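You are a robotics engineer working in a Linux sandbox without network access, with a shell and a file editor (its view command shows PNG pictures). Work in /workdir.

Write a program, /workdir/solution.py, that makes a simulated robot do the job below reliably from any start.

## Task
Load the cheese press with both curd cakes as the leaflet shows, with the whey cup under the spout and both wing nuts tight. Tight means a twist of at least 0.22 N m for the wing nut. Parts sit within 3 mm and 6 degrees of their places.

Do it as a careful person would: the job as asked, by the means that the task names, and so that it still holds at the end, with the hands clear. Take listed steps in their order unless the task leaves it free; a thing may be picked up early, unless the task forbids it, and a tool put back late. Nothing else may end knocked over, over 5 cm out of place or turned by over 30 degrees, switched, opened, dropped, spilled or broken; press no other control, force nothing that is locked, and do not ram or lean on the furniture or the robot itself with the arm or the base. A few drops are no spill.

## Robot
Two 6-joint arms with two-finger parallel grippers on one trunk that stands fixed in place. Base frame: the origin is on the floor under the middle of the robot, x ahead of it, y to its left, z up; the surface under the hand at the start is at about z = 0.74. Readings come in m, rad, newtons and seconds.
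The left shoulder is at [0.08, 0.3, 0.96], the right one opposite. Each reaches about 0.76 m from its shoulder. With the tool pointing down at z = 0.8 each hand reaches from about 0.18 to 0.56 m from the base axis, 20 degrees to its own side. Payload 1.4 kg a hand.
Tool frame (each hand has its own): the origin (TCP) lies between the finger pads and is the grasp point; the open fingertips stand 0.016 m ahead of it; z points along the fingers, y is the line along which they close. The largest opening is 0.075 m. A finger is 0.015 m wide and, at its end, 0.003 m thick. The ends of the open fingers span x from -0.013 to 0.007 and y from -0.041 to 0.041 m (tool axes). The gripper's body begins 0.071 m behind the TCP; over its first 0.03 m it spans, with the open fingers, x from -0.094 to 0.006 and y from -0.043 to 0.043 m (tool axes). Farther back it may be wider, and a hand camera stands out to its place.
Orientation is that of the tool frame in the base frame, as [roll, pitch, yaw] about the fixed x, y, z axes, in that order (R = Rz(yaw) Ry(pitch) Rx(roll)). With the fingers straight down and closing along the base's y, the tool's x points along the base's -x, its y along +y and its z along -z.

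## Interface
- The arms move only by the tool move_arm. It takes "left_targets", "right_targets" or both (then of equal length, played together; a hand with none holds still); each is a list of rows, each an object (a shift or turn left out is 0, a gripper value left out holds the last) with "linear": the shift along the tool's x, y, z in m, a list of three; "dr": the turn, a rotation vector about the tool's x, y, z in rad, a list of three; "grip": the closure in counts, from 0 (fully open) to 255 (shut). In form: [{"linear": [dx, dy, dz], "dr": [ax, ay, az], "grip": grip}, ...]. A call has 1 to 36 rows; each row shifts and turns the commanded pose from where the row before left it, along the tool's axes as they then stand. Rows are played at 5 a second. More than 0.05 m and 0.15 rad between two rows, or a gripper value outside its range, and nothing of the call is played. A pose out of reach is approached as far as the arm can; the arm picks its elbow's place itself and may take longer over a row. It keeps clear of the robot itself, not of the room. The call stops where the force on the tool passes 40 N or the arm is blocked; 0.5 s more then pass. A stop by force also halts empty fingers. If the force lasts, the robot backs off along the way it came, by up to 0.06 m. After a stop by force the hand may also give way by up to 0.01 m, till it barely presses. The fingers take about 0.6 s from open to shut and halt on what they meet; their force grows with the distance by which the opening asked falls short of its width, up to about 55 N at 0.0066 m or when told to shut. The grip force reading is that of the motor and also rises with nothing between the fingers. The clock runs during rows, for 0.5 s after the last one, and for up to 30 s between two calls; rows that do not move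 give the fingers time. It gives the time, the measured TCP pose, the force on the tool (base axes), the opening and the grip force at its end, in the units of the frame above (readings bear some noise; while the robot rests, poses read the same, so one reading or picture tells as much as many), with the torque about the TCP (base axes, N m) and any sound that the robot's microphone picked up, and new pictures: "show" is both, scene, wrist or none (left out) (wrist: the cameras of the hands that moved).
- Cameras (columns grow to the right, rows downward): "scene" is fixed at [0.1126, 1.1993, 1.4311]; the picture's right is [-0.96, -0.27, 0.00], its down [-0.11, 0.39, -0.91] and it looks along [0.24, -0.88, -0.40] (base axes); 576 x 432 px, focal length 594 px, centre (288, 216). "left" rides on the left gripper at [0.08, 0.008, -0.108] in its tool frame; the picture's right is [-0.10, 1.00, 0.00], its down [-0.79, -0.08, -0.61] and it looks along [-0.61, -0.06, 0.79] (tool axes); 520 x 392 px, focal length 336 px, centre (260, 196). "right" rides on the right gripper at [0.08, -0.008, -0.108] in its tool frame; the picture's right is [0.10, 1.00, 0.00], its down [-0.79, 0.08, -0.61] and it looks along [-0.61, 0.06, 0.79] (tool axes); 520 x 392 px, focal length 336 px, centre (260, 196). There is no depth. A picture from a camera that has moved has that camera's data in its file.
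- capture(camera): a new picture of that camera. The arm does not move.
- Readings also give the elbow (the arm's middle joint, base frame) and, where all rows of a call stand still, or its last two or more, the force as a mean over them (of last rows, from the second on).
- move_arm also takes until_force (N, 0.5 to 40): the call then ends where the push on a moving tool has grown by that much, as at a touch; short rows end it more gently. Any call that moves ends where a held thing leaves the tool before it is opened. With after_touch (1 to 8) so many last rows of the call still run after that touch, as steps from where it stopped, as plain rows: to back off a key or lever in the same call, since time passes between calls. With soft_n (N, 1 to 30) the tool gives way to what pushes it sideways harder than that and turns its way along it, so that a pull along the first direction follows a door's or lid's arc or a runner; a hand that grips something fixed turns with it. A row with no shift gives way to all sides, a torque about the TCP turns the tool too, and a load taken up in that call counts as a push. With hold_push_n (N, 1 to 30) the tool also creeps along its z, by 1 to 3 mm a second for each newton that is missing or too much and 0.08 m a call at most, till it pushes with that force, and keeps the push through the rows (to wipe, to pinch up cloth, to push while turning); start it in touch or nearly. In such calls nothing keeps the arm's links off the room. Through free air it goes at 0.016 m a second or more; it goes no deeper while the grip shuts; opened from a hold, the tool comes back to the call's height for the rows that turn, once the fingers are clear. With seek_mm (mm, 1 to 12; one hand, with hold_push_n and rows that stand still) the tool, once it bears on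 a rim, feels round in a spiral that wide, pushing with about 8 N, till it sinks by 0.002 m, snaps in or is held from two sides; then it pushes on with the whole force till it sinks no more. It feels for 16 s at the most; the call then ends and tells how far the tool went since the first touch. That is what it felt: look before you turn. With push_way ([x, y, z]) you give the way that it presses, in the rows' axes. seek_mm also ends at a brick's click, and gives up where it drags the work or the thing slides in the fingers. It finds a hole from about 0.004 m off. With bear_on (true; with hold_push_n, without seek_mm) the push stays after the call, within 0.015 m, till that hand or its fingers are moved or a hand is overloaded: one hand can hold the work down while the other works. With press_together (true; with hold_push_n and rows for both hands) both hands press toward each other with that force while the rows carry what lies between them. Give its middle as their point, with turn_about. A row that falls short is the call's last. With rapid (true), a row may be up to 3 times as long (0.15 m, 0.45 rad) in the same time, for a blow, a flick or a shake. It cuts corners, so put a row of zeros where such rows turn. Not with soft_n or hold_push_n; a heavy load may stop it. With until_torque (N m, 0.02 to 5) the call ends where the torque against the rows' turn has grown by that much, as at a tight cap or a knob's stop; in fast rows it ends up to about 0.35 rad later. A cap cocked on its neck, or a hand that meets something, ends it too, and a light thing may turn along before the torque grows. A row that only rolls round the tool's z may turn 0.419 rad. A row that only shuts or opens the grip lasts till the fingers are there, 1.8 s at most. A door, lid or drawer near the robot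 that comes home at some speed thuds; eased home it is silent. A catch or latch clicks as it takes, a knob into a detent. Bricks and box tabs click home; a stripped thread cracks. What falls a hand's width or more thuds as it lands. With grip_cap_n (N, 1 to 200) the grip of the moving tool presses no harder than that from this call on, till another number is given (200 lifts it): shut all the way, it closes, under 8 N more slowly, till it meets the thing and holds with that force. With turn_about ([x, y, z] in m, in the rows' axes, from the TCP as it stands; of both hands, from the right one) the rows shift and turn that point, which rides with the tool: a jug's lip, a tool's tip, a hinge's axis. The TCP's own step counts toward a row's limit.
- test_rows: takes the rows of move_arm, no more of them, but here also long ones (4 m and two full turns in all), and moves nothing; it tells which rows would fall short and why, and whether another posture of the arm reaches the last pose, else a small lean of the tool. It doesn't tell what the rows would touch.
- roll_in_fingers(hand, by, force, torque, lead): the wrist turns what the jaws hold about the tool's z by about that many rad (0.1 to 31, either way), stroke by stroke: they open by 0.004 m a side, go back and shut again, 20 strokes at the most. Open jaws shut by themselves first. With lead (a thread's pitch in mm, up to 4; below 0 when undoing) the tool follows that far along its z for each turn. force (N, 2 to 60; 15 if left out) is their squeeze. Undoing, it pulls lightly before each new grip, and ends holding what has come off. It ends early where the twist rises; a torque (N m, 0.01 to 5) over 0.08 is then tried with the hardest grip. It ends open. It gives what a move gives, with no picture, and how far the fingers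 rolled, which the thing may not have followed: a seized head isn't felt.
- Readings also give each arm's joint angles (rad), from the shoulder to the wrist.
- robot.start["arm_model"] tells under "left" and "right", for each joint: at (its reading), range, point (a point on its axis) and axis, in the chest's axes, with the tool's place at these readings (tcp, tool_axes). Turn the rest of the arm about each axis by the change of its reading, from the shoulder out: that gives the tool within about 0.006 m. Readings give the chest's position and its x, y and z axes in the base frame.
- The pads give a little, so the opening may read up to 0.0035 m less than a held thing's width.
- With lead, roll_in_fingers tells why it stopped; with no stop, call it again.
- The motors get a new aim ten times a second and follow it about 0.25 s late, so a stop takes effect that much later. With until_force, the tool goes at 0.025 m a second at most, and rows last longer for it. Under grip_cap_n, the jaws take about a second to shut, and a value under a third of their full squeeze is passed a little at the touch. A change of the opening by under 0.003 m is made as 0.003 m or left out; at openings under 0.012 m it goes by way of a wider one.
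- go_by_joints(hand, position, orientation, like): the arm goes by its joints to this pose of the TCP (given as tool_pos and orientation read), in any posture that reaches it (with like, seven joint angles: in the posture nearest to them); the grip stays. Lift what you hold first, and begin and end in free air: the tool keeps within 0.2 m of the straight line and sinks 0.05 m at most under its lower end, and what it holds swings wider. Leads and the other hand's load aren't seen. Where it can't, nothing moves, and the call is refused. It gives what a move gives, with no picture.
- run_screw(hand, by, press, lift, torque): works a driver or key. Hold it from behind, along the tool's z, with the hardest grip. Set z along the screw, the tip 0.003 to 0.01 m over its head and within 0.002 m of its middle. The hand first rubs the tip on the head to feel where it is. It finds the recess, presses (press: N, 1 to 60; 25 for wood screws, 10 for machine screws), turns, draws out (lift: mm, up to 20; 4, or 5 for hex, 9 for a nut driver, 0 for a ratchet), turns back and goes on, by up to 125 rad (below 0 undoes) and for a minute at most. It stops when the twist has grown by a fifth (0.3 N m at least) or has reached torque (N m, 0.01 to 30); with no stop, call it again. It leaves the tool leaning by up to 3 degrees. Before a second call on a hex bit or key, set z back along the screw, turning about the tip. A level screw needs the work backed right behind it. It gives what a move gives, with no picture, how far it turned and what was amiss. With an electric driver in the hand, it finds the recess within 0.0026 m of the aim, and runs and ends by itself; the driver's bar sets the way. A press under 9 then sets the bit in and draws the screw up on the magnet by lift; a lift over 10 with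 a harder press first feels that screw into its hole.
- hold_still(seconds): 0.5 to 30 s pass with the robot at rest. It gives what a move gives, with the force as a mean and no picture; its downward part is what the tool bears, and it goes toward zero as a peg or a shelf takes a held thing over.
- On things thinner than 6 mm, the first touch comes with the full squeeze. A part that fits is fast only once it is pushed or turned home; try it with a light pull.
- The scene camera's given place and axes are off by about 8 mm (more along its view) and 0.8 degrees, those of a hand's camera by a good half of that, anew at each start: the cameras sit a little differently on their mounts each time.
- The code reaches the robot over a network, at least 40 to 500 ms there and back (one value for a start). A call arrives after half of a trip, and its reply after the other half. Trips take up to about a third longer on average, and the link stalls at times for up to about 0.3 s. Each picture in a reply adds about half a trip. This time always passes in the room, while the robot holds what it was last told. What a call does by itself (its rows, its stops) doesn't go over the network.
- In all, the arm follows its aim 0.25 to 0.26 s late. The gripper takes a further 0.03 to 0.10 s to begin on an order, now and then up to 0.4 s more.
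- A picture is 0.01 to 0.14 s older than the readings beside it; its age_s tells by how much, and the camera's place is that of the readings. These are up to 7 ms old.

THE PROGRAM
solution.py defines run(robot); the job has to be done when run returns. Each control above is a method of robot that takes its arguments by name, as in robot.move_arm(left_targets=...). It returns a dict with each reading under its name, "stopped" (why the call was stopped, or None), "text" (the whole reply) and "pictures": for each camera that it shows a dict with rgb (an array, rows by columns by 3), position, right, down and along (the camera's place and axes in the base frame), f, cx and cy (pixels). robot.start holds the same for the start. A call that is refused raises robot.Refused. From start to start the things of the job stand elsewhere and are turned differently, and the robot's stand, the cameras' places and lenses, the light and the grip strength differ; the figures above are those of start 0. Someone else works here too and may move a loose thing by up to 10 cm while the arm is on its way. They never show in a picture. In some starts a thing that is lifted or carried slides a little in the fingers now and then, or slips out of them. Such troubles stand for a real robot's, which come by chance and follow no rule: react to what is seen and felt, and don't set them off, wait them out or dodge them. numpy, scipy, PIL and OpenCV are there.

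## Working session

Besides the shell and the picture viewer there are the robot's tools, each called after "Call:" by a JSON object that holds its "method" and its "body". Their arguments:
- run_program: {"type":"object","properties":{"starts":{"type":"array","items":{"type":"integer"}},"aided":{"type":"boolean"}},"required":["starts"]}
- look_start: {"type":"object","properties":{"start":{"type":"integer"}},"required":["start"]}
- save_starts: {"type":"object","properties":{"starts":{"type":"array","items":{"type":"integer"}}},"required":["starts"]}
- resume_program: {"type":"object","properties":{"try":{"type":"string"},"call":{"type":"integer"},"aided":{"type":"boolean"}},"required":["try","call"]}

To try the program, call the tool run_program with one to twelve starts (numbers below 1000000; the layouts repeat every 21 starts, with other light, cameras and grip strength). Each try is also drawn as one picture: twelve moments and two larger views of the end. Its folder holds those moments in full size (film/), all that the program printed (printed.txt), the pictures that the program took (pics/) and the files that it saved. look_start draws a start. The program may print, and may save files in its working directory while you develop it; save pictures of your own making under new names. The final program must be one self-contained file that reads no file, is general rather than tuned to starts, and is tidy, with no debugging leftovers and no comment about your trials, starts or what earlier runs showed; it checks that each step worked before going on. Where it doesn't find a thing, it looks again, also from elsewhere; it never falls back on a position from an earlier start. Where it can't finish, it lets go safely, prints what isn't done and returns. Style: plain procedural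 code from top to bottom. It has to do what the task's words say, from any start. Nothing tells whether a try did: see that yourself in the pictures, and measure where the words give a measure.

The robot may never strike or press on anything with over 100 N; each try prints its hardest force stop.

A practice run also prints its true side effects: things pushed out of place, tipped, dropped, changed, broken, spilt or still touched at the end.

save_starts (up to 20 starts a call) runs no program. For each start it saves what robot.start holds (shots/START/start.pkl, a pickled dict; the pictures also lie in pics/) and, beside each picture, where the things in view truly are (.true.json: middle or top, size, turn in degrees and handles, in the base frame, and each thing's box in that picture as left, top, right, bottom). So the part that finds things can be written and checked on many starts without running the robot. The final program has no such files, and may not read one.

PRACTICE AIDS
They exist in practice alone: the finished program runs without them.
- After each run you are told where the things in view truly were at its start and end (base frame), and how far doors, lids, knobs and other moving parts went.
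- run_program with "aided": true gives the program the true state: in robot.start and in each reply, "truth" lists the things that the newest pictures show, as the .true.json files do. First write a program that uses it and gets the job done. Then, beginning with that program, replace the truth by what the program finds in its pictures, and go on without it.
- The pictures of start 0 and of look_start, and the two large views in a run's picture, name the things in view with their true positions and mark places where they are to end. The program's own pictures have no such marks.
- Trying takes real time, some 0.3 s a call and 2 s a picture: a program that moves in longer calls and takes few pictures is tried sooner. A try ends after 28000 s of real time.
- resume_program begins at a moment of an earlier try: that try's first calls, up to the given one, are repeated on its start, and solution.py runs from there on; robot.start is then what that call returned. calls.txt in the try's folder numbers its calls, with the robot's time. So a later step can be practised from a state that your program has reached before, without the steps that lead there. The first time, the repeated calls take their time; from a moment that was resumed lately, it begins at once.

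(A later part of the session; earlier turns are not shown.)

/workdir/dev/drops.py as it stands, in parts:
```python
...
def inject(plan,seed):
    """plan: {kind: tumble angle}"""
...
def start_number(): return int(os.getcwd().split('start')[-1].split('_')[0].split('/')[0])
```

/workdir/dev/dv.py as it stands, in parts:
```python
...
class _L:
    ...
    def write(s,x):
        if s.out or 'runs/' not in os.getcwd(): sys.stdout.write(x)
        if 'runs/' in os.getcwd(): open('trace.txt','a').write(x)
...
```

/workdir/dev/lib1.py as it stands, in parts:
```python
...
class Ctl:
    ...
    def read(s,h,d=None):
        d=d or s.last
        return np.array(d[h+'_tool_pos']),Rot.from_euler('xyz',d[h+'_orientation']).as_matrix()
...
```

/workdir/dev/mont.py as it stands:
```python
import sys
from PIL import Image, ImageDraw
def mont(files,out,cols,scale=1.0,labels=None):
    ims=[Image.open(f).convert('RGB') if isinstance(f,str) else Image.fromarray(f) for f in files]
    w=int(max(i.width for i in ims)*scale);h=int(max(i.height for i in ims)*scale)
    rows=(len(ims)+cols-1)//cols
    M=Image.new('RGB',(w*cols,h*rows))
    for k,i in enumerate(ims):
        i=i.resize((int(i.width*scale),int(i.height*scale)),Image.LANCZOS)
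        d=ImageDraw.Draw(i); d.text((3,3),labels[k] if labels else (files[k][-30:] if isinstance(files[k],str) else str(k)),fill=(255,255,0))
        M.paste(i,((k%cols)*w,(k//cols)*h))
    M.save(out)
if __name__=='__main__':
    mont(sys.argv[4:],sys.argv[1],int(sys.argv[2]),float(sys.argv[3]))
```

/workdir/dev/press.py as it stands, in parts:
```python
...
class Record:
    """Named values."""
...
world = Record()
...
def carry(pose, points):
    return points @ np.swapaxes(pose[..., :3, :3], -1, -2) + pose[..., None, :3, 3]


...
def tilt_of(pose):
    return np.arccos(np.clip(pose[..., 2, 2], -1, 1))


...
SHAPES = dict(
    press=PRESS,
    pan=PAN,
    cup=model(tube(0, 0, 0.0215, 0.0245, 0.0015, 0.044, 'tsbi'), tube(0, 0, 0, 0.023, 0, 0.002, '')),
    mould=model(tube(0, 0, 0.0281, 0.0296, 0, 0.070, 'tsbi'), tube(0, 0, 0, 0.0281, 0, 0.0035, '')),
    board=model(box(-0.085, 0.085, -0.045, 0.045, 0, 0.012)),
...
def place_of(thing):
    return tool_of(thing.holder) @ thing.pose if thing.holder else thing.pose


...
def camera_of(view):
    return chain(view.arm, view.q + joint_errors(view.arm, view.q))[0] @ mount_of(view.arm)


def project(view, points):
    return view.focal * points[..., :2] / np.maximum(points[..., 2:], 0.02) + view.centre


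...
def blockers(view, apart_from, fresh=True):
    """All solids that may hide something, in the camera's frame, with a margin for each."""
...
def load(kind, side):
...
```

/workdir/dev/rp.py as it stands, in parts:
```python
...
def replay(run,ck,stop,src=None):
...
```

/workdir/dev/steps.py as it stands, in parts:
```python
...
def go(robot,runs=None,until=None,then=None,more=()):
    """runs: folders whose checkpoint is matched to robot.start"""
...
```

```bash
cd /workdir && cat dev/drops.py; cat dev/dv.py; cat dev/rep.py
```

```text
# development only: lets parts fall on purpose, to practise the recovery
from steps import *
def inject(plan,seed):
    """plan: {kind: tumble angle}"""
    rnd=np.random.default_rng(seed);t0=P.travel
    def travel(arm,pose):
        t=arm.held
        if t and t.kind in plan and plan[t.kind] and tilt_of(place_of(t))<0.2:
            frac,tumble=plan[t.kind].pop(0)
            route=plan_route(arm,solve_joints(arm,pose)[0][0],0.022)
            if route is not None:
                pts=np.vstack([joints_of(arm),route]);L=np.r_[0,np.cumsum(norm(np.diff(chain(arm,pts)[0][:,:3,3],axis=0),axis=1))]
                k=min(np.searchsorted(L,frac*L[-1]),len(L)-1);q=pts[k-1]+(pts[k]-pts[k-1])*(frac*L[-1]-L[k-1])/(L[k]-L[k-1])
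                follow(arm,list(pts[1:k])+[q])
                if tumble:
                    now=tool_of(arm);c=[shifted(now,up*UP)@frame(turn=(0,s*tumble,0)) for up in (0,0.02,0.04,0.07) for s in (rnd.choice([1,-1])*np.array([1,-1]))]
                    try: t0(arm,reachable(arm,c))
                    except Trouble: pass
                say('DROP',tell(t));play(arm,[arm.aim]*4,0)
                raise Slipped('test drop')
        return t0(arm,pose)
    P.travel=travel
def start_number(): return int(os.getcwd().split('start')[-1].split('_')[0].split('/')[0])
# development helpers
import sys,pickle,time; sys.path.insert(0,'/workdir/dev')
import press as P
from press import *
from mont import mont
np.set_printoptions(precision=2,suppress=True,linewidth=170)
def init(start):
    world.__dict__.clear(); begin(Record(start=start))
def dots(rgb,sets,s=2,box=None):
    im=cv2.resize(np.ascontiguousarray(np.clip(rgb,0,255).astype(np.uint8)),None,fx=s,fy=s,interpolation=cv2.INTER_CUBIC)
    for uv,col in sets:
        for u,v in uv:
            if abs(u)<2000 and abs(v)<2000: cv2.circle(im,(int(((u+.5)*s-.5)*16),int(((v+.5)*s-.5)*16)),14,col,-1,cv2.LINE_AA,4)
    return im if box is None else im[box[1]*s:box[3]*s,box[0]*s:box[2]*s]
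def overlay_sets(view):
    sets=[]
    for t in world.things:
        seen=inv(camera_of(view))@place_of(t);p,w=visible_edges(view,t.shape,seen,blockers(view,t))
        sets.append((project(view,carry(seen,p)),(0,255,0) if t.holder else (255,0,0)))
    for sh,at in hand_parts(view.opening)[:2]:
        sets.append((project(view,carry(inv(mount_of(view.arm))@at,sh.points[::3])),(255,255,0)))
    return sets
def overlay(view,s=2): return dots(view.image,overlay_sets(view),s)

# ---- logging robot
import os,json
class Logged:
    def __init__(s,robot,calls=0):
        s._r=robot;s.start=robot.start;s.Refused=robot.Refused;s.n=calls;s.log=[('start',{},s._slim(robot.start))];s.t0=time.time()
    def _slim(s,d):
        d=dict(d)
        if d.get('pictures'): d['pictures']={k:{**v,'rgb':None} for k,v in d['pictures'].items()}
        return d
    def __getattr__(s,name):
        f=getattr(s._r,name)
        def call(**kw):
            d=f(**kw);s.n+=1;s.log.append((name,kw,s._slim(d)))
            if d.get('truth'): world.truth=d['truth']
            return d
        return call
    def save(s,f='log.pkl'): pickle.dump(s.log,open(f,'wb'))
class _L:
    def __init__(s,out): s.out=out
    def write(s,x):
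        if s.out or 'runs/' not in os.getcwd(): sys.stdout.write(x)
        if 'runs/' in os.getcwd(): open('trace.txt','a').write(x)
    def flush(s): sys.stdout.flush()
LOG,BOTH=_L(0),_L(1)
def say(*a):
    r=getattr(world,'robot',None)
    print(f"[{getattr(r,'n',0)} t={world.reading.get('time',0):.0f} w={time.time()-getattr(r,'t0',time.time()):.0f}]",*a,flush=True,file=LOG if a and str(a[0]).startswith(' ') or a[0]=='CHECKPOINT' else BOTH)
def checkpoint(name):
    pickle.dump(dict({k:v for k,v in world.__dict__.items() if k not in('robot','view')},calls=world.robot.n),open(f'ck_{name}.pkl','wb'));say('CHECKPOINT',name)
def restore(robot,f):
    d=pickle.load(open(f,'rb'));world.__dict__.clear();world.__dict__.update(d);world.robot=Logged(robot,d['calls'])
    for a in world.arms:
        if a.held: a.held.shape=Record(**{**vars(SHAPES[a.held.kind]),'squeeze':a.held.shape.squeeze})
    for t in world.things:
        if not t.holder: t.shape=SHAPES[t.kind]
        if np.shape(getattr(t,'source',None))!=(3,): t.source=t.pose[:3,3]
    if not hasattr(world,'placed'):
        world.placed={(t.kind,0 if t.kind in('cup','pan') else int(np.sign(on_press(t)[1,3]))):t for t in world.things if t.done and t.kind!='bar'}
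def savepic(im,name):
    os.makedirs('ov',exist_ok=True);cv2.imwrite(f'ov/{world.robot.n:04d}_{name}.jpg',im[...,::-1],[1,90])

NAMES={'whey pan':'pan','cheese mould':'mould','curd cake':'cake','wooden follower':'follower','pressure bar':'bar','whey cup':'cup','wing nut':'nut','curd board':'board'}
def true_pose(t):
    k=NAMES[t['name']];yaw=np.radians(t['yaw']+90*(k=='pan'));p=upright(*t['centre'][:2],t['foot_top_z'][0],yaw)
    return k,(p@frame((0.0155,0,0)) if k=='pan' else p)
def nearest_truth(thing):
    c=[true_pose(t)+(t,) for t in getattr(world,'truth',[]) if NAMES.get(t['name'])==thing.kind]
    return min(c,key=lambda x:norm(x[1][:3,3]-place_of(thing)[:3,3]))[2] if c else None
def tell(thing):
    t=nearest_truth(thing);p=place_of(thing);c=carry(p,((thing.shape.low+thing.shape.high)/2)[None])[0]
    return f"{thing.kind} est {(c*1e3).round(1)} yaw {np.degrees(yaw_of(p)):.1f} tilt {np.degrees(tilt_of(p)):.1f}"+(f" | true {np.array(t['centre'])*1e3} yaw {t['yaw']} tilt {t['tilt']}" if t else '')
def wrap(name,after=None,before=None):
    f=getattr(P,name)
    def g(*a,**k):
        n=getattr(world.robot,'n',0)
        if before: before(*a,**k)
        r=f(*a,**k)
        if after: after(r,n,*a,**k)
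        return r
    setattr(P,name,g)
def desc(p):
    if not np.isfinite(p.cost): return 'NONE'
    a=p.thing.pose@p.grip
    return '%s %s %.1f w%d l%d h%d'%(p.thing.kind,p.arm.name[0],p.cost,p.way.width*1e3,round(np.degrees(np.arccos(-a[2,2]))),round(np.degrees(np.arctan2(a[1,2],a[0,2]))))
def tw(arm):
    return world.reading[arm.name+'_wrist_torque'][2]
def trace(pics=True):
    def look(v,n,arm,*h):
        say(' look',arm.name[0],' '.join(f'{t.kind[:3]}{t.share:.2f}' for t in world.things if t.share is not None),*[tell(a.held) for a in world.arms if a.held])
        if pics: savepic(overlay(v),arm.name[0])
    def settle(r,n,arm,goal,point,*a,**k):
        now=tool_of(arm)@point
        if world.robot.n>n: say(' settle',r,world.robot.n-n,'calls',((now-goal)[:3,3]*1e3).round(1),(turn_of(now@inv(goal))*1e3).round())
    wrap('align',lambda r,n,v:r or say(' UNALIGNED',v.arm.name[0]));wrap('sink',lambda r,n,t,*a:r or say(' BLOCKED',tell(t)))
    wrap('look',look);wrap('settle',settle)
    wrap('set_grip',lambda r,n,arm,*a:say(' grip',a,'->',arm.opening,world.reading[arm.name+'_grasp_force']))
    wrap('loosen',before=lambda t,sp,*a:say(' LOOSEN',t.kind) if sp is P.SLIPPED or sp is P.NUDGED else 0)
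    wrap('search',lambda r,n,v,kind,*a,**k:say(' search',kind,[(round(float(p.share),2),round(float(p.score),2),(p.pose[:2,3]*1e3).round().astype(int).tolist()) for p in r[:4]]))
    wrap('take',lambda r,n,p:say(' TAKEN',tell(p.thing)),lambda p:say(' TAKE',desc(p),tell(p.thing)))
    wrap('line_up',lambda r,n,t,*a:say(' LINED',tell(t)))
    wrap('set_down',lambda r,n,t,*a:say(' SETDOWN',tell(t)))
    wrap('put',lambda r,n,t,*a:say(' PUT',tell(t)))
    wrap('pass_bar',lambda r,n,p:say(' PASSED',tell(p.thing)))
    wrap('thread_bar',lambda r,n,t:say(' PUT',tell(t)))
    wrap('find_again',lambda r,n,t:say(' FOUND',tell(t)))
    wrap('search_fallen',lambda r,n,v,t,l:say(' FALLEN',len(v),'views',[(round(float(p.evidence)),(carry(p.pose,t.shape.middle[None])[0]*1e3).round().astype(int).tolist(),round(np.degrees(tilt_of(p.pose)))) for p in r[:2]+[q for q in r if norm((q.pose-r[0].pose)[:3,3])>0.04][:2]]))
    wrap('confirm',lambda r,n,t,*x:say(' CONFIRM',r,tell(t)))
    wrap('search_fingers',lambda r,n,v,t:say(' SWIVEL',tell(t)))
    wrap('resting_pose',lambda r,n,t:say(' RESTING',(r[:3,3]*1e3).round(),'tilt',round(np.degrees(tilt_of(r))),'hand z',(r@inv(t.pose))[:3,2]))
    wrap('onto_near_rod',lambda r,n,t:say(' NEAR',r));wrap('onto_far_rod',lambda r,n,*t:say(' FAR',r))
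    wrap('twist_on',lambda r,n,arm,nut:say(' twist',round(r,2),arm.opening,world.reading[arm.name+'_grasp_force']))
    wrap('stroke',lambda r,n,arm,nut:say(' STROKE',arm.name[0],r,round(gap_under(nut),4),tell(nut)))
    wrap('screw',lambda r,n,*a:say(' SCREW',a,r))
    v0=P.take_view
    def take_view(arm): world.view=v0(arm);return world.view
    P.take_view=take_view
    if pics: wrap('see_nut',lambda r,n,arm,nut:savepic(overlay(world.view),arm.name[0]))
    i0=Trouble.__init__
    def ti(s,msg):
        import traceback;i0(s,msg);say(' TROUBLE',msg,'<',' '.join(f.name for f in traceback.extract_stack()[:-1] if f.filename.endswith('press.py'))[-90:])
    Trouble.__init__=ti
def aims_of(log,name):
    """commanded joints after each call, by integrating the rows from the start pose"""
    init(log[0][2]);arm=world.arms[name=='right'];arm.stand=np.eye(4);pose=chain(arm,arm.q)[0];q=arm.q;out=[q]
    for m,kw,r in log[1:]:
        for row in kw.get(name+'_targets',[]):
            pose=pose@frame(row.get('linear',(0,0,0)),row.get('dr',(0,0,0)));q=solve_joints(arm,pose,q)[0][0]
        if r.get('stopped'): q=np.array(r[name+'_joint angles'])[JOINTS];pose=chain(arm,q)[0]
        out.append(q)
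    return arm,out


import sys,glob,re
for d in sorted(sum([glob.glob(f'/workdir/runs/{a}*') for a in sys.argv[1:]],[])):
    try: L=open(d+'/trace.txt').read().split('\n')
    except OSError: print(d,'no trace');continue
    ck=[l for l in L if 'CHECKPOINT' in l]
    print('==',d[14:],'last',ck[-1] if ck else None,[l[l.index(']')+2:] for l in L if ' END ' in l or 'ALL DONE' in l or 'NOT DONE' in l],'lined',sum('LINED' in l for l in L),'blocked',sum('BLOCKED' in l for l in L),'unal',sum('UNALIGNED' in l for l in L),'strokes',sum('STROKE' in l for l in L))
    for l in [l for l in L if 'TROUBLE' in l or 'CRASH' in l or 'FOUND' in l][:9]: print('  ',re.sub(r' w=\d+','',l).replace('insist ','').replace('TROUBLE ','')[:190])
```

```bash
cd /workdir && cat > solution.py <<'E'
import sys; sys.path.insert(0,'/workdir/dev')
from drops import *
UNTIL={49:6,52:4,47:4,51:1,100:4,101:4,102:1,103:1}
PLANS={100:dict(mould=[(0.75,0.0),(0.1,1.0)]),101:dict(mould=[(0.1,1.0),(0.6,0)]),102:dict(cup=[(0.1,1.1)]),103:dict(cup=[(0.55,0.7)])}
def run(robot):
    n=start_number()
    if n in PLANS: inject(PLANS[n],n)
    go(robot,[],until=UNTIL.get(n))
E
```

```text
(no output)
```

Call:
{"method": "run_program", "body": {"starts": [49,52,47,51,100,101,102,103], "aided": true}}

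```text
start 49: the program ran to its end; ended at 479 s after 242 calls; force stops 0; side effects: none; picture: runs/036_start49/film.png
truly, at the start (base frame, m): whey pan middle [0.645, 0.305, 0.749], turned -120.0 degrees; cheese mould middle [0.412, 0.312, 0.775], turned -79.0 degrees; curd cake middle [0.43, -0.22, 0.774], turned -92.0 degrees; wooden follower middle [0.53, -0.198, 0.767], turned -64.0 degrees; cheese mould middle [0.485, 0.172, 0.775], turned -87.0 degrees; curd cake middle [0.427, -0.304, 0.774], turned -92.0 degrees; wooden follower middle [0.64, -0.328, 0.767], turned -111.0 degrees; pressure bar middle [0.561, -0.4, 0.748], turned 3.0 degrees; whey cup middle [0.353, 0.41, 0.762], turned -93.0 degrees; wing nut middle [0.437, -0.48, 0.751], turned -101.0 degrees; wing nut middle [0.502, -0.493, 0.751], turned -124.0 degrees; curd board middle [0.428, -0.262, 0.746], turned -92.0 degrees; press leaflet middle [0.742, -0.06, 0.873], turned -96.0 degrees
truly, at the end (base frame, m): whey pan middle [0.524, 0.0, 0.811], turned -90.0 degrees; cheese mould middle [0.539, -0.041, 0.841], turned -179.0 degrees; curd cake middle [0.538, -0.04, 0.832], turned -63.0 degrees; wooden follower middle [0.53, -0.198, 0.767], turned -64.0 degrees; cheese mould middle [0.54, 0.04, 0.841], turned -27.0 degrees; curd cake middle [0.54, 0.041, 0.832], turned -102.0 degrees; wooden follower middle [0.64, -0.328, 0.767], turned -111.0 degrees; pressure bar middle [0.561, -0.4, 0.748], turned 3.0 degrees; whey cup middle [0.448, -0.001, 0.772], turned -55.0 degrees; wing nut middle [0.437, -0.48, 0.751], turned -101.0 degrees; wing nut middle [0.502, -0.493, 0.751], turned -124.0 degrees; press leaflet middle [0.742, -0.06, 0.873], turned -96.0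 degrees; curd board middle [0.428, -0.262, 0.746], turned -92.0 degrees

start 52: the program ran to its end; ended at 415 s after 199 calls; force stops 0; side effects: none; picture: runs/036_start52/film.png
truly, at the start (base frame, m): whey pan middle [0.55, 0.274, 0.749], turned -92.0 degrees; cheese mould middle [0.382, 0.366, 0.775], turned -90.0 degrees; curd cake middle [0.381, -0.161, 0.774], turned -88.0 degrees; wooden follower middle [0.671, -0.125, 0.767], turned -62.0 degrees; cheese mould middle [0.424, 0.232, 0.775], turned -107.0 degrees; curd cake middle [0.385, -0.245, 0.774], turned -88.0 degrees; wooden follower middle [0.682, -0.261, 0.767], turned -70.0 degrees; pressure bar middle [0.573, -0.34, 0.748], turned -6.0 degrees; whey cup middle [0.363, 0.503, 0.762], turned -58.0 degrees; wing nut middle [0.46, -0.417, 0.751], turned -116.0 degrees; wing nut middle [0.415, -0.37, 0.751], turned -95.0 degrees; curd board middle [0.383, -0.203, 0.746], turned -88.0 degrees; press leaflet middle [0.772, 0.158, 0.873], turned -85.0 degrees
truly, at the end (base frame, m): whey pan middle [0.522, 0.05, 0.811], turned -90.0 degrees; cheese mould middle [0.538, 0.09, 0.841], turned -111.0 degrees; curd cake middle [0.381, -0.161, 0.774], turned -88.0 degrees; wooden follower middle [0.671, -0.125, 0.767], turned -62.0 degrees; cheese mould middle [0.539, 0.01, 0.841], turned 164.0 degrees; curd cake middle [0.385, -0.245, 0.774], turned -88.0 degrees; wooden follower middle [0.682, -0.261, 0.767], turned -70.0 degrees; pressure bar middle [0.573, -0.34, 0.748], turned -6.0 degrees; whey cup middle [0.449, 0.05, 0.772], turned -37.0 degrees; wing nut middle [0.46, -0.417, 0.751], turned -116.0 degrees; wing nut middle [0.415, -0.37, 0.751], turned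 -95.0 degrees; press leaflet middle [0.772, 0.158, 0.873], turned -85.0 degrees; curd board middle [0.383, -0.203, 0.746], turned -88.0 degrees
Mishap: the left arm stopped in row 8 (left hand): the held thing left the tool; the commanded pose is now the measured one.

start 47: the program ran to its end; ended at 375 s after 207 calls; force stops 0; side effects: none; picture: runs/036_start47/film.png
truly, at the start (base frame, m): whey pan middle [0.58, 0.27, 0.749], turned -79.0 degrees; cheese mould middle [0.309, 0.22, 0.775], turned -68.0 degrees; curd cake middle [0.356, -0.139, 0.774], turned -100.0 degrees; wooden follower middle [0.64, -0.225, 0.767], turned -91.0 degrees; cheese mould middle [0.449, 0.226, 0.775], turned -83.0 degrees; curd cake middle [0.342, -0.222, 0.774], turned -100.0 degrees; wooden follower middle [0.555, -0.256, 0.767], turned -93.0 degrees; pressure bar middle [0.523, -0.386, 0.748], turned -9.0 degrees; whey cup middle [0.491, 0.428, 0.762], turned -84.0 degrees; wing nut middle [0.345, -0.328, 0.751], turned -119.0 degrees; wing nut middle [0.58, -0.499, 0.751], turned -81.0 degrees; curd board middle [0.349, -0.181, 0.746], turned -100.0 degrees; press leaflet middle [0.786, 0.131, 0.873], turned -96.0 degrees
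truly, at the end (base frame, m): whey pan middle [0.524, 0.0, 0.811], turned -91.0 degrees; cheese mould middle [0.54, 0.039, 0.841], turned 1.0 degrees; curd cake middle [0.356, -0.139, 0.774], turned -100.0 degrees; wooden follower middle [0.64, -0.225, 0.767], turned -91.0 degrees; cheese mould middle [0.539, -0.039, 0.841], turned -63.0 degrees; curd cake middle [0.342, -0.222, 0.774], turned -100.0 degrees; wooden follower middle [0.555, -0.256, 0.767], turned -93.0 degrees; pressure bar middle [0.523, -0.386, 0.748], turned -9.0 degrees; whey cup middle [0.449, 0.0, 0.772], turned -65.0 degrees; wing nut middle [0.58, -0.499, 0.751], turned -81.0 degrees; curd board middle [0.349, -0.181, 0.746], turned -100.0 degrees; press leaflet middle [0.786, 0.131, 0.873], turned -96.0 degrees
Mishap: the mould is not where it was.

start 51: the program ran to its end; ended at 162 s after 69 calls; force stops 0; side effects: none; picture: runs/036_start51/film.png
truly, at the start (base frame, m): whey pan middle [0.682, 0.249, 0.749], turned -66.0 degrees; cheese mould middle [0.36, 0.337, 0.775], turned -109.0 degrees; curd cake middle [0.369, -0.15, 0.774], turned -87.0 degrees; wooden follower middle [0.509, -0.231, 0.767], turned -100.0 degrees; cheese mould middle [0.461, 0.227, 0.775], turned -85.0 degrees; curd cake middle [0.373, -0.234, 0.774], turned -87.0 degrees; wooden follower middle [0.571, -0.316, 0.767], turned -81.0 degrees; pressure bar middle [0.478, -0.397, 0.748], turned 8.0 degrees; whey cup middle [0.423, 0.435, 0.762], turned -123.0 degrees; wing nut middle [0.389, -0.501, 0.751], turned -114.0 degrees; wing nut middle [0.637, -0.39, 0.751], turned -96.0 degrees; curd board middle [0.371, -0.192, 0.746], turned -87.0 degrees; press leaflet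 middle [0.733, -0.09, 0.873], turned -85.0 degrees
truly, at the end (base frame, m): whey pan middle [0.682, 0.249, 0.749], turned -66.0 degrees; cheese mould middle [0.36, 0.337, 0.775], turned -109.0 degrees; curd cake middle [0.369, -0.15, 0.774], turned -87.0 degrees; wooden follower middle [0.509, -0.231, 0.767], turned -100.0 degrees; curd cake middle [0.373, -0.234, 0.774], turned -87.0 degrees; wooden follower middle [0.571, -0.316, 0.767], turned -81.0 degrees; pressure bar middle [0.478, -0.397, 0.748], turned 8.0 degrees; whey cup middle [0.449, 0.0, 0.772], turned -93.0 degrees; wing nut middle [0.389, -0.501, 0.751], turned -114.0 degrees; wing nut middle [0.637, -0.39, 0.751], turned -96.0 degrees; curd board middle [0.371, -0.192, 0.746], turned -87.0 degrees; press leaflet middle [0.733, -0.09, 0.873], turned -85.0 degrees

start 100: the program ran to its end; ended at 549 s after 250 calls; force stops 0; side effects: none; picture: runs/036_start100/film.png
truly, at the start (base frame, m): whey pan middle [0.566, 0.279, 0.749], turned -83.0 degrees; cheese mould middle [0.401, 0.34, 0.775], turned -74.0 degrees; curd cake middle [0.445, -0.23, 0.774], turned -93.0 degrees; wooden follower middle [0.633, -0.238, 0.767], turned -91.0 degrees; cheese mould middle [0.392, 0.229, 0.775], turned -78.0 degrees; curd cake middle [0.44, -0.314, 0.774], turned -93.0 degrees; wooden follower middle [0.556, -0.195, 0.767], turned -109.0 degrees; pressure bar middle [0.532, -0.395, 0.748], turned 0.0 degrees; whey cup middle [0.518, 0.462, 0.762], turned -122.0 degrees; wing nut middle [0.317, -0.375, 0.751], turned -56.0 degrees; wing nut middle [0.609, -0.457, 0.751], turned -74.0 degrees; curd board middle [0.442, -0.272, 0.746], turned -93.0 degrees
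truly, at the end (base frame, m): whey pan middle [0.524, 0.0, 0.811], turned -90.0 degrees; cheese mould middle [0.54, -0.041, 0.841], turned 111.0 degrees; curd cake middle [0.445, -0.23, 0.774], turned -93.0 degrees; wooden follower middle [0.633, -0.238, 0.767], turned -91.0 degrees; cheese mould middle [0.539, 0.04, 0.841], turned 10.0 degrees; curd cake middle [0.44, -0.314, 0.774], turned -93.0 degrees; wooden follower middle [0.556, -0.195, 0.767], turned -109.0 degrees; pressure bar middle [0.532, -0.395, 0.748], turned 0.0 degrees; whey cup middle [0.449, 0.0, 0.772], turned -111.0 degrees; wing nut middle [0.317, -0.375, 0.751], turned -56.0 degrees; wing nut middle [0.609, -0.457, 0.751], turned -74.0 degrees; curd board middle [0.442, -0.272, 0.746], turned -93.0 degrees; press leaflet middle [0.815, 0.12, 0.873], turned -80.0 degrees
[120 t=227 w=279] DROP mould est [442.1  23.9 902. ] yaw -0.2 tilt 0.5 | true [451.  30. 902.] yaw -74.0 tilt 0
Mishap: test drop.
[193 t=414 w=534] DROP mould est [379.5 246.4 837.5] yaw 8.6 tilt 56.7 | true [388. 250. 837.] yaw -83.0 tilt 57
Mishap: test drop.

start 101: the program ran to its end; ended at 624 s after 246 calls; force stops 0; side effects: none; picture: runs/036_start101/film.png
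truly, at the start (base frame, m): whey pan middle [0.563, 0.232, 0.749], turned -103.0 degrees; cheese mould middle [0.325, 0.234, 0.775], turned -106.0 degrees; curd cake middle [0.352, -0.133, 0.774], turned -60.0 degrees; wooden follower middle [0.605, -0.237, 0.767], turned -89.0 degrees; cheese mould middle [0.425, 0.226, 0.775], turned -119.0 degrees; curd cake middle [0.394, -0.206, 0.774], turned -60.0 degrees; wooden follower middle [0.517, -0.222, 0.767], turned -88.0 degrees; pressure bar middle [0.591, -0.39, 0.748], turned -3.0 degrees; whey cup middle [0.357, 0.328, 0.762], turned -70.0 degrees; wing nut middle [0.405, -0.449, 0.751], turned -62.0 degrees; wing nut middle [0.491, -0.469, 0.751], turned -119.0 degrees; curd board middle [0.373, -0.169, 0.746], turned -60.0 degrees
truly, at the end (base frame, m): whey pan middle [0.524, 0.001, 0.811], turned -90.0 degrees; cheese mould middle [0.54, -0.039, 0.841], turned -93.0 degrees; curd cake middle [0.352, -0.133, 0.774], turned -60.0 degrees; wooden follower middle [0.605, -0.237, 0.767], turned -89.0 degrees; cheese mould middle [0.539, 0.041, 0.841], turned 100.0 degrees; curd cake middle [0.394, -0.206, 0.774], turned -60.0 degrees; wooden follower middle [0.517, -0.222, 0.767], turned -88.0 degrees; pressure bar middle [0.591, -0.39, 0.748], turned -3.0 degrees; whey cup middle [0.449, 0.001, 0.772], turned -11.0 degrees; wing nut middle [0.405, -0.449, 0.751], turned -62.0 degrees; wing nut middle [0.491, -0.469, 0.751], turned -119.0 degrees; curd board middle [0.373, -0.169, 0.746], turned -60.0 degrees; press leaflet middle [0.828, 0.071, 0.873], turned -101.0 degrees
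[136 t=299 w=371] DROP mould est [330.9 254.1 849.3] yaw 8.2 tilt 56.6 | true [327. 255. 849.] yaw -122.0 tilt 56
Mishap: test drop.
[189 t=453 w=573] DROP mould est [471.5 116.8 879.5] yaw 49.3 tilt 7.8 | true [466. 118. 879.] yaw -71.0 tilt 8
Mishap: test drop.

start 102: the program ran to its end; ended at 283 s after 122 calls; force stops 0; side effects: none; picture: runs/036_start102/film.png
truly, at the start (base frame, m): whey pan middle [0.562, 0.335, 0.749], turned -96.0 degrees; cheese mould middle [0.419, 0.346, 0.775], turned -83.0 degrees; curd cake middle [0.365, -0.124, 0.774], turned -92.0 degrees; wooden follower middle [0.597, -0.17, 0.767], turned -107.0 degrees; cheese mould middle [0.358, 0.24, 0.775], turned -70.0 degrees; curd cake middle [0.362, -0.208, 0.774], turned -92.0 degrees; wooden follower middle [0.502, -0.185, 0.767], turned -83.0 degrees; pressure bar middle [0.544, -0.33, 0.748], turned -4.0 degrees; whey cup middle [0.485, 0.521, 0.762], turned -92.0 degrees; wing nut middle [0.37, -0.314, 0.751], turned -78.0 degrees; wing nut middle [0.525, -0.424, 0.751], turned -117.0 degrees; curd board middle [0.363, -0.166, 0.746], turned -92.0 degrees; press leaflet middle [0.798, 0.176, 0.873], turned -76.0 degrees
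truly, at the end (base frame, m): whey pan middle [0.562, 0.335, 0.749], turned -96.0 degrees; cheese mould middle [0.419, 0.346, 0.775], turned -83.0 degrees; curd cake middle [0.365, -0.124, 0.774], turned -92.0 degrees; wooden follower middle [0.597, -0.17, 0.767], turned -107.0 degrees; cheese mould middle [0.358, 0.24, 0.775], turned -70.0 degrees; curd cake middle [0.362, -0.208, 0.774], turned -92.0 degrees; wooden follower middle [0.502, -0.185, 0.767], turned -83.0 degrees; pressure bar middle [0.544, -0.33, 0.748], turned -4.0 degrees; whey cup middle [0.449, 0.05, 0.772], turned 0.0 degrees; wing nut middle [0.37, -0.314, 0.751], turned -78.0 degrees; wing nut middle [0.525, -0.424, 0.751], turned -117.0 degrees; curd board middle [0.363, -0.166, 0.746], turned -92.0 degrees; press leaflet middle [0.798, 0.176, 0.873], turned -76.0 degrees
[61 t=120 w=171] DROP cup est [498.6 471.2 808.1] yaw 0.4 tilt 0.8 | true [499. 470. 808.] yaw -91.0 tilt 2
Mishap: test drop.

start 103: the program ran to its end; ended at 322 s after 153 calls; force stops 0; side effects: none; picture: runs/036_start103/film.png
truly, at the start (base frame, m): whey pan middle [0.623, 0.323, 0.749], turned -59.0 degrees; cheese mould middle [0.32, 0.269, 0.775], turned -53.0 degrees; curd cake middle [0.374, -0.204, 0.774], turned -104.0 degrees; wooden follower middle [0.654, -0.233, 0.767], turned -117.0 degrees; cheese mould middle [0.55, 0.171, 0.775], turned -80.0 degrees; curd cake middle [0.353, -0.286, 0.774], turned -104.0 degrees; wooden follower middle [0.513, -0.264, 0.767], turned -97.0 degrees; pressure bar middle [0.587, -0.384, 0.748], turned 6.0 degrees; whey cup middle [0.435, 0.435, 0.762], turned -91.0 degrees; wing nut middle [0.437, -0.487, 0.751], turned -127.0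 degrees; wing nut middle [0.533, -0.502, 0.751], turned -60.0 degrees; curd board middle [0.364, -0.245, 0.746], turned -104.0 degrees
truly, at the end (base frame, m): whey pan middle [0.623, 0.323, 0.749], turned -59.0 degrees; cheese mould middle [0.32, 0.269, 0.775], turned -53.0 degrees; curd cake middle [0.374, -0.204, 0.774], turned -104.0 degrees; wooden follower middle [0.654, -0.233, 0.767], turned -117.0 degrees; cheese mould middle [0.55, 0.171, 0.775], turned -80.0 degrees; curd cake middle [0.353, -0.286, 0.774], turned -104.0 degrees; wooden follower middle [0.513, -0.264, 0.767], turned -97.0 degrees; pressure bar middle [0.587, -0.384, 0.748], turned 6.0 degrees; whey cup middle [0.449, 0.0, 0.772], turned 14.0 degrees; wing nut middle [0.437, -0.487, 0.751], turned -127.0 degrees; wing nut middle [0.533, -0.502, 0.751], turned -60.0 degrees; curd board middle [0.364, -0.245, 0.746], turned -104.0 degrees; press leaflet middle [0.863, -0.016, 0.873], turned -86.0 degrees
[60 t=126 w=167] DROP cup est [414.9 146.  866.1] yaw 26.0 tilt 32.0 | true [423. 147. 862.] yaw -79.0 tilt 32
Mishap: test drop.
```

```bash
cd /workdir && python3 dev/rep.py 036; grep -hE "FALLEN|CONFIRM|RESTING|SETDOWN|FOUND|TAKE |PUT|DROP" runs/036_start{52,100,101,102,103}/trace.txt | sed 's/ w=[0-9]*//' | cut -c1-200
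```

```text
== 036_start100 last [250 t=549 w=726] CHECKPOINT 04 [' END cpu 177 MB 344'] lined 5 blocked 1 unal 0 strokes 0
   [121 t=228]  test drop < load put
   [133 t=287]  FOUND mould est [326.5  52.4 769.6] yaw -90.1 tilt 89.9 | true [336.  57. 770.] yaw -90.0 tilt 90
   [194 t=415]  test drop < load put
   [206 t=474]  FOUND mould est [408.9 172.1 770.2] yaw -165.0 tilt 90.0 | true [418. 177. 770.] yaw -165.0 tilt 90
== 036_start101 last [246 t=623 w=796] CHECKPOINT 04 [' END cpu 182 MB 336'] lined 4 blocked 0 unal 0 strokes 0
   [137 t=301]  test drop < load put
   [149 t=363]  FOUND mould est [353.4 188.4 770. ] yaw 18.4 tilt 89.6 | true [349. 190. 770.] yaw -161.0 tilt 90
   [190 t=455]  test drop < load put
   [202 t=517]  FOUND mould est [398.7 235.  769.3] yaw -122.3 tilt 89.8 | true [394. 236. 770.] yaw 58.0 tilt 90
== 036_start102 last [122 t=283 w=383] CHECKPOINT 01 [' END cpu 80 MB 342'] lined 1 blocked 0 unal 0 strokes 0
   [61 t=120]  the left arm cannot reach that far < load put travel
   [62 t=122]  test drop < load put
   [74 t=180]  FOUND cup est [436.1 446.6 762.5] yaw -97.0 tilt 90.9 | true [437. 447. 764.] yaw -93.0 tilt 92
== 036_start103 last [153 t=322 w=433] CHECKPOINT 01 [' END cpu 78 MB 335'] lined 5 blocked 4 unal 0 strokes 0
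   [61 t=127]  test drop < load put
   [73 t=189]  FOUND cup est [512.6 252.  766. ] yaw -153.2 tilt 90.4 | true [525. 253. 764.] yaw -148.0 tilt 92
   [75 t=193]  FOUND pan est [612.1 322.4 748.8] yaw 30.8 tilt 0.0 | true [623. 323. 749.] yaw -59.0 tilt 0
== 036_start47 last [207 t=374 w=491] CHECKPOINT 04 [' END cpu 61 MB 342'] lined 5 blocked 1 unal 0 strokes 0
   [164 t=298]  the mould is not where it was < load fetch take sight
   [168 t=309]  FOUND mould est [319.6 218.4 775.1] yaw 1.4 tilt 0.0 | true [309. 220. 775.] yaw -68.0 tilt 0
== 036_start49 last [242 t=478 w=588] CHECKPOINT 06 [' END cpu 74 MB 338'] lined 8 blocked 2 unal 0 strokes 0
== 036_start51 last [69 t=161 w=209] CHECKPOINT 01 [' END cpu 30 MB 344'] lined 1 blocked 0 unal 0 strokes 0
== 036_start52 last [199 t=414 w=519] CHECKPOINT 04 [' END cpu 61 MB 343'] lined 6 blocked 2 unal 0 strokes 0
   [149 t=319]  the left arm stopped in row 8 (left hand): the held thing left the tool; the commanded pose is now the measured one < load fetch take rise follow play
   [155 t=330]  FOUND mould est [369.  375.5 775. ] yaw 0.6 tilt 0.0 | true [372. 374. 775.] yaw -91.0 tilt 0
[46 t=86]  TAKE cup l 0.8 w48 l40 h-20 cup est [358.7 505.9 762. ] yaw -0.1 tilt 0.0 | true [363. 503. 762.] yaw -58.0 tilt 0
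[82 t=176]  PUT cup est [446.3  53.1 772.4] yaw 20.5 tilt 0.2 | true [449.  50. 772.] yaw -37.0 tilt 0
[82 t=176]  TAKE pan l 2.4 w23 l10 h0 pan est [545.1 274.8 748.8] yaw -0.2 tilt 0.0 | true [550. 274. 749.] yaw -92.0 tilt 0
[112 t=236]  PUT pan est [518.6  52.7 811.2] yaw 0.2 tilt 0.8 | true [523.  49. 811.] yaw -90.0 tilt 0
[112 t=236]  TAKE mould l 0.7 w59 l45 h40 mould est [420.3 233.2 775. ] yaw -0.3 tilt 0.0 | true [424. 232. 775.] yaw -107.0 tilt 0
[138 t=291]  PUT mould est [537.1  11.6 841.4] yaw -89.6 tilt 0.9 | true [539.  10. 841.] yaw 164.0 tilt 0
[138 t=291]  TAKE mould l 1.0 w59 l20 h70 mould est [378.7 367.5 775. ] yaw 0.0 tilt 0.0 | true [382. 366. 775.] yaw -90.0 tilt 0
[155 t=330]  FOUND mould est [369.  375.5 775. ] yaw 0.6 tilt 0.0 | true [372. 374. 775.] yaw -91.0 tilt 0
[155 t=330]  TAKE mould l 1.0 w59 l20 h-49 mould est [369.  375.5 775. ] yaw 0.6 tilt 0.0 | true [372. 374. 775.] yaw -91.0 tilt 0
[199 t=414]  PUT mould est [536.8  90.9 840.9] yaw -20.0 tilt 0.4 | true [538.  90. 841.] yaw -111.0 tilt 0
[46 t=73]  TAKE cup l 0.8 w48 l40 h-10 cup est [510.9 456.4 762. ] yaw -0.0 tilt 0.0 | true [518. 462. 762.] yaw -122.0 tilt 0
[73 t=138]  PUT cup est [440.9  -3.2 772.6] yaw 11.0 tilt 0.5 | true [449.   1. 772.] yaw -111.0 tilt 0
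[73 t=138]  TAKE pan l 2.6 w23 l15 h7 pan est [554.4 271.7 748.7] yaw 6.9 tilt 0.0 | true [566. 279. 749.] yaw -83.0 tilt 0
[106 t=193]  PUT pan est [514.6  -4.3 811.6] yaw 0.2 tilt 0.4 | true [524.   0. 811.] yaw -90.0 tilt 0
[106 t=193]  TAKE mould l 0.7 w59 l45 h-50 mould est [392.1 334.8 775. ] yaw 0.0 tilt 0.0 | true [401. 340. 775.] yaw -74.0 tilt 0
[120 t=227] DROP mould est [442.1  23.9 902. ] yaw -0.2 tilt 0.5 | true [451.  30. 902.] yaw -74.0 tilt 0
[129 t=249]  FALLEN 3 views [(40, [325, 52, 770], 89), (40, [325, 52, 770], 90), (40, [325, 52, 770], 90), (39, [326, 51, 769], 89)]
[133 t=287]  CONFIRM True mould est [326.5  52.4 769.6] yaw -90.1 tilt 89.9 | true [336.  57. 770.] yaw -90.0 tilt 90
[133 t=287]  FOUND mould est [326.5  52.4 769.6] yaw -90.1 tilt 89.9 | true [336.  57. 770.] yaw -90.0 tilt 90
[133 t=287]  TAKE mould l 9.8 w59 l7 h-48 mould est [326.5  52.4 769.6] yaw -90.1 tilt 89.9 | true [336.  57. 770.] yaw -90.0 tilt 90
[148 t=317]  RESTING [336. -35. 770.] tilt 90 hand z [ 0.02 -0.09 -1.  ]
[155 t=336]  SETDOWN mould est [329.4   1.1 769.2] yaw -171.2 tilt 89.4 | true [339.   6. 770.] yaw -171.0 tilt 90
[155 t=336]  TAKE mould r 1.4 w59 l31 h-44 mould est [329.4   1.1 769.2] yaw -171.2 tilt 89.4 | true [339.   6. 770.] yaw -171.0 tilt 90
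[179 t=382]  PUT mould est [530.3 -44.4 842. ] yaw 80.0 tilt 0.1 | true [540. -41. 841.] yaw 111.0 tilt 0
[179 t=382]  TAKE mould l 1.1 w59 l55 h-70 mould est [382.3 225.3 775.1] yaw 0.3 tilt 0.0 | true [392. 229. 775.] yaw -78.0 tilt 0
[193 t=414] DROP mould est [379.5 246.4 837.5] yaw 8.6 tilt 56.7 | true [388. 250. 837.] yaw -83.0 tilt 57
[202 t=436]  FALLEN 3 views [(120, [410, 171, 769], 89), (120, [409, 171, 769], 90), (119, [410, 171, 768], 90), (118, [410, 171, 769], 91)]
[206 t=474]  CONFIRM True mould est [408.9 172.1 770.2] yaw -165.0 tilt 90.0 | true [418. 177. 770.] yaw -165.0 tilt 90
[206 t=474]  FOUND mould est [408.9 172.1 770.2] yaw -165.0 tilt 90.0 | true [418. 177. 770.] yaw -165.0 tilt 90
[206 t=474]  TAKE mould l 1.4 w59 l35 h-79 mould est [408.9 172.1 770.2] yaw -165.0 tilt 90.0 | true [418. 177. 770.] yaw -165.0 tilt 90
[250 t=549]  PUT mould est [529.6  35.2 840. ] yaw 70.3 tilt 0.9 | true [539.  40. 841.] yaw 10.0 tilt 180
[46 t=90]  TAKE cup l 0.9 w48 l35 h-60 cup est [361.7 325.7 762. ] yaw -0.1 tilt 0.0 | true [357. 328. 762.] yaw -70.0 tilt 0
[71 t=162]  PUT cup est [453.1  -0.9 772. ] yaw 60.1 tilt 0.0 | true [449.   1. 772.] yaw -11.0 tilt 0
[71 t=162]  TAKE pan l 2.7 w23 l15 h-13 pan est [566.5 229.3 748.8] yaw -13.3 tilt 0.0 | true [563. 232. 749.] yaw -103.0 tilt 0
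[121 t=260]  PUT pan est [526.5  -0.6 811.3] yaw -0.3 tilt 0.7 | true [524.   1. 811.] yaw -90.0 tilt 0
[121 t=260]  TAKE mould l 0.8 w59 l50 h-70 mould est [329.5 231.7 775. ] yaw 0.0 tilt 0.0 | true [325. 234. 775.] yaw -106.0 tilt 0
[136 t=299] DROP mould est [330.9 254.1 849.3] yaw 8.2 tilt 56.6 | true [327. 255. 849.] yaw -122.0 tilt 56
[145 t=324]  FALLEN 3 views [(120, [354, 187, 769], 89), (119, [354, 188, 769], 89), (115, [354, 188, 769], 90), (115, [354, 188, 769], 90)]
[149 t=363]  CONFIRM True mould est [353.4 188.4 770. ] yaw 18.4 tilt 89.6 | true [349. 190. 770.] yaw -161.0 tilt 90
[149 t=363]  FOUND mould est [353.4 188.4 770. ] yaw 18.4 tilt 89.6 | true [349. 190. 770.] yaw -161.0 tilt 90
[149 t=363]  TAKE mould l 1.0 w59 l30 h75 mould est [353.4 188.4 770. ] yaw 18.4 tilt 89.6 | true [349. 190. 770.] yaw -161.0 tilt 90
[176 t=420]  PUT mould est [545.2 -41.9 841.6] yaw 19.3 tilt 0.4 | true [540. -39. 841.] yaw -93.0 tilt 0
[176 t=420]  TAKE mould l 1.1 w59 l55 h-59 mould est [430.3 224.4 775.2] yaw 0.7 tilt 0.0 | true [425. 226. 775.] yaw -119.0 tilt 0
[189 t=453] DROP mould est [471.5 116.8 879.5] yaw 49.3 tilt 7.8 | true [466. 118. 879.] yaw -71.0 tilt 8
[198 t=478]  FALLEN 3 views [(95, [399, 235, 768], 90), (94, [399, 235, 768], 90), (91, [399, 235, 768], 90), (90, [399, 235, 768], 90)]
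[202 t=517]  CONFIRM True mould est [398.7 235.  769.3] yaw -122.3 tilt 89.8 | true [394. 236. 770.] yaw 58.0 tilt 90
[202 t=517]  FOUND mould est [398.7 235.  769.3] yaw -122.3 tilt 89.8 | true [394. 236. 770.] yaw 58.0 tilt 90
[202 t=517]  TAKE mould l 2.0 w59 l55 h-54 mould est [398.7 235.  769.3] yaw -122.3 tilt 89.8 | true [394. 236. 770.] yaw 58.0 tilt 90
[215 t=548]  RESTING [330.   0. 740.] tilt 1 hand z [-0.32 -0.56 -0.77]
[223 t=573]  SETDOWN mould est [334.1  -0.5 775. ] yaw -50.0 tilt 0.4 | true [331.   1. 775.] yaw 100.0 tilt 0
[223 t=573]  TAKE mould r 1.0 w59 l40 h70 mould est [334.1  -0.5 775. ] yaw -50.0 tilt 0.4 | true [331.   1. 775.] yaw 100.0 tilt 0
[246 t=623]  PUT mould est [543.3  39.7 841.7] yaw -50.6 tilt 0.5 | true [539.  41. 841.] yaw 100.0 tilt 0
[46 t=74]  TAKE cup l 0.8 w48 l40 h-10 cup est [483.4 521.5 762. ] yaw 0.0 tilt 0.0 | true [485. 521. 762.] yaw -92.0 tilt 0
[61 t=120] DROP cup est [498.6 471.2 808.1] yaw 0.4 tilt 0.8 | true [499. 470. 808.] yaw -91.0 tilt 2
[70 t=142]  FALLEN 3 views [(53, [436, 445, 761], 90), (53, [437, 445, 759], 90), (49, [435, 446, 762], 87), (45, [435, 446, 762], 86)]
[74 t=180]  CONFIRM True cup est [436.1 446.6 762.5] yaw -97.0 tilt 90.9 | true [437. 447. 764.] yaw -93.0 tilt 92
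[74 t=180]  FOUND cup est [436.1 446.6 762.5] yaw -97.0 tilt 90.9 | true [437. 447. 764.] yaw -93.0 tilt 92
[74 t=180]  TAKE cup l 1.9 w48 l51 h-10 cup est [436.1 446.6 762.5] yaw -97.0 tilt 90.9 | true [437. 447. 764.] yaw -93.0 tilt 92
[88 t=207]  RESTING [330.   0. 740.] tilt 1 hand z [-0.32 -0.56 -0.77]
[96 t=231]  SETDOWN cup est [328.2  -0.2 762.8] yaw -30.3 tilt 2.2 | true [327.   0. 762.] yaw -105.0 tilt 0
[96 t=231]  TAKE cup l 0.8 w48 l35 h-103 cup est [328.2  -0.2 762.8] yaw -30.3 tilt 2.2 | true [327.   0. 762.] yaw -105.0 tilt 0
[122 t=283]  PUT cup est [453.2  50.  772.3] yaw 70.7 tilt 0.2 | true [449.  50. 772.] yaw 0.0 tilt 0
[46 t=78]  TAKE cup l 0.8 w48 l40 h-30 cup est [421.4 435.4 762. ] yaw -0.1 tilt 0.0 | true [435. 435. 762.] yaw -91.0 tilt 0
[60 t=126] DROP cup est [414.9 146.  866.1] yaw 26.0 tilt 32.0 | true [423. 147. 862.] yaw -79.0 tilt 32
[69 t=150]  FALLEN 3 views [(42, [512, 251, 763], 92), (39, [511, 251, 764], 93), (37, [512, 252, 762], 86), (33, [509, 254, 765], 92)]
[73 t=189]  CONFIRM True cup est [512.6 252.  766. ] yaw -153.2 tilt 90.4 | true [525. 253. 764.] yaw -148.0 tilt 92
[73 t=189]  FOUND cup est [512.6 252.  766. ] yaw -153.2 tilt 90.4 | true [525. 253. 764.] yaw -148.0 tilt 92
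[75 t=193]  FOUND pan est [612.1 322.4 748.8] yaw 30.8 tilt 0.0 | true [623. 323. 749.] yaw -59.0 tilt 0
[75 t=193]  TAKE cup l 1.5 w48 l41 h-58 cup est [512.6 252.  765.9] yaw -153.2 tilt 90.4 | true [525. 253. 764.] yaw -148.0 tilt 92
[153 t=322]  PUT cup est [437.2   0.1 773.1] yaw 70.7 tilt 1.1 | true [449.   0. 772.] yaw 14.0 tilt 0
```

```bash
cd /workdir && cat > dev/t_ends.py <<'E'
# collect views of cups and moulds from a replay
from rp import *
run=sys.argv[1];data=[]
l0=P.look
def look(arm,*h):
    v=l0(arm,*h)
    for t in world.things:
        if t.kind in('cup','mould') and t.share:
            seen=inv(camera_of(v))@place_of(t)
            data.append(dict(n=world.robot.n,kind=t.kind,id=world.things.index(t),held=bool(t.holder),done=t.done,tilt=np.degrees(tilt_of(place_of(t))),share=t.share,seen=seen,
              view=Record(image=np.clip(v.image,0,255).astype(np.float16),focal=v.focal,centre=v.centre,size=v.size) if not data or data[-1]['n']!=world.robot.n else data[-1]['view'],others=blockers(v,t)))
    return v
P.look=look
try: replay(run,None,int(sys.argv[2]))
except Exception as e: print('end',repr(e))
pickle.dump(data,open(f'/tmp/ends_{run}.pkl','wb'));print(run,len(data))
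E
nproc; for a in "100 250" "101 246" "102 122" "103 153" "52 199" "47 207" "49 160"; do set -- $a; (python3 dev/t_ends.py 036_start$1 $2 2>&1 | tail -2) & done; wait; ls -la /tmp/ends_*
```

```text
2
diverged at 66: move_arm vs capture
036_start102 5
diverged at 103: move_arm vs capture
036_start52 22
diverged at 125: move_arm vs capture
036_start100 25
diverged at 168: move_arm vs capture
036_start47 43
036_start49 48
Mishap: the left arm did not get to where it was sent.
036_start103 44
diverged at 152: move_arm vs capture
036_start101 47
-rw-r--r-- 1 agent agent 22837781 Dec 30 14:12 /tmp/ends_036_start100.pkl
-rw-r--r-- 1 agent agent 33924449 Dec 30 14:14 /tmp/ends_036_start101.pkl
-rw-r--r-- 1 agent agent  5641398 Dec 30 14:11 /tmp/ends_036_start102.pkl
-rw-r--r-- 1 agent agent 41251373 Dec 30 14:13 /tmp/ends_036_start103.pkl
-rw-r--r-- 1 agent agent 42473444 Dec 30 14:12 /tmp/ends_036_start47.pkl
-rw-r--r-- 1 agent agent 41268127 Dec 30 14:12 /tmp/ends_036_start49.pkl
-rw-r--r-- 1 agent agent 17934248 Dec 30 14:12 /tmp/ends_036_start52.pkl
```

```bash
cd /workdir && python3 - <<'E'
s=open('dev/t_ends.py').read()
s=s.replace("from rp import *","from rp import *\nfrom drops import inject\nPLANS={100:dict(mould=[(0.75,0.0),(0.1,1.0)]),101:dict(mould=[(0.1,1.0),(0.6,0)]),102:dict(cup=[(0.1,1.1)]),103:dict(cup=[(0.55,0.7)])}\nn=int(sys.argv[1].split('start')[1])\nif n in PLANS: inject(PLANS[n],n)")
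s=s.replace("replay(run,None,int(sys.argv[2]))","replay(run,int(sys.argv[3]),int(sys.argv[2]))")
open('dev/t_ends.py','w').write(s)
E
export OMP_NUM_THREADS=1; (for a in "100 250 2" "102 122 0"; do set -- $a; python3 dev/t_ends.py 036_start$1 $2 $3 2>&1 | tail -2; done) & (for a in "101 246 2" "103 153 0"; do set -- $a; python3 dev/t_ends.py 036_start$1 $2 $3 2>&1 | tail -2; done) & wait
```

```text
Mishap: test drop.
036_start100 83
Mishap: test drop.
036_start101 84
Mishap: test drop.
036_start102 29
Mishap: test drop.
036_start103 44
```

```bash
cd /workdir && cat > dev/t_ends2.py <<'E'
from dv import *
import glob
D=[]
for f in sorted(glob.glob('/tmp/ends_*.pkl')):
    for d in pickle.load(open(f,'rb')): d['run']=f.split('start')[1][:-4];D.append(d)
def crop(d,size=150):
    v=d['view'];sh=SHAPES[d['kind']];px=project(v,carry(d['seen'],sh.skin));c=(px.min(0)+px.max(0))/2;r=np.ptp(px,axis=0).max()*0.6
    M=np.array([[size/2/r,0,size/2-c[0]*size/2/r],[0,size/2/r,size/2-c[1]*size/2/r]])
    return cv2.warpAffine(np.clip(v.image.astype(np.float32),0,255),M,(size,size),flags=cv2.INTER_CUBIC).clip(0,255).astype(np.uint8)
if __name__=='__main__':
    S=[d for d in D if d['tilt']>30 or d['run']=='100' and d['n']>215 and d['id']==[x for x in D if x['run']=='100' and x['n']==206 and x['tilt']>30][0]['id']]
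    print(len(S))
    mont([crop(d) for d in S[:70]],'m.png',10,1,[f"{d['run']}:{d['n']}" for d in S[:70]])
E
python3 dev/t_ends2.py
```

```text
53
```

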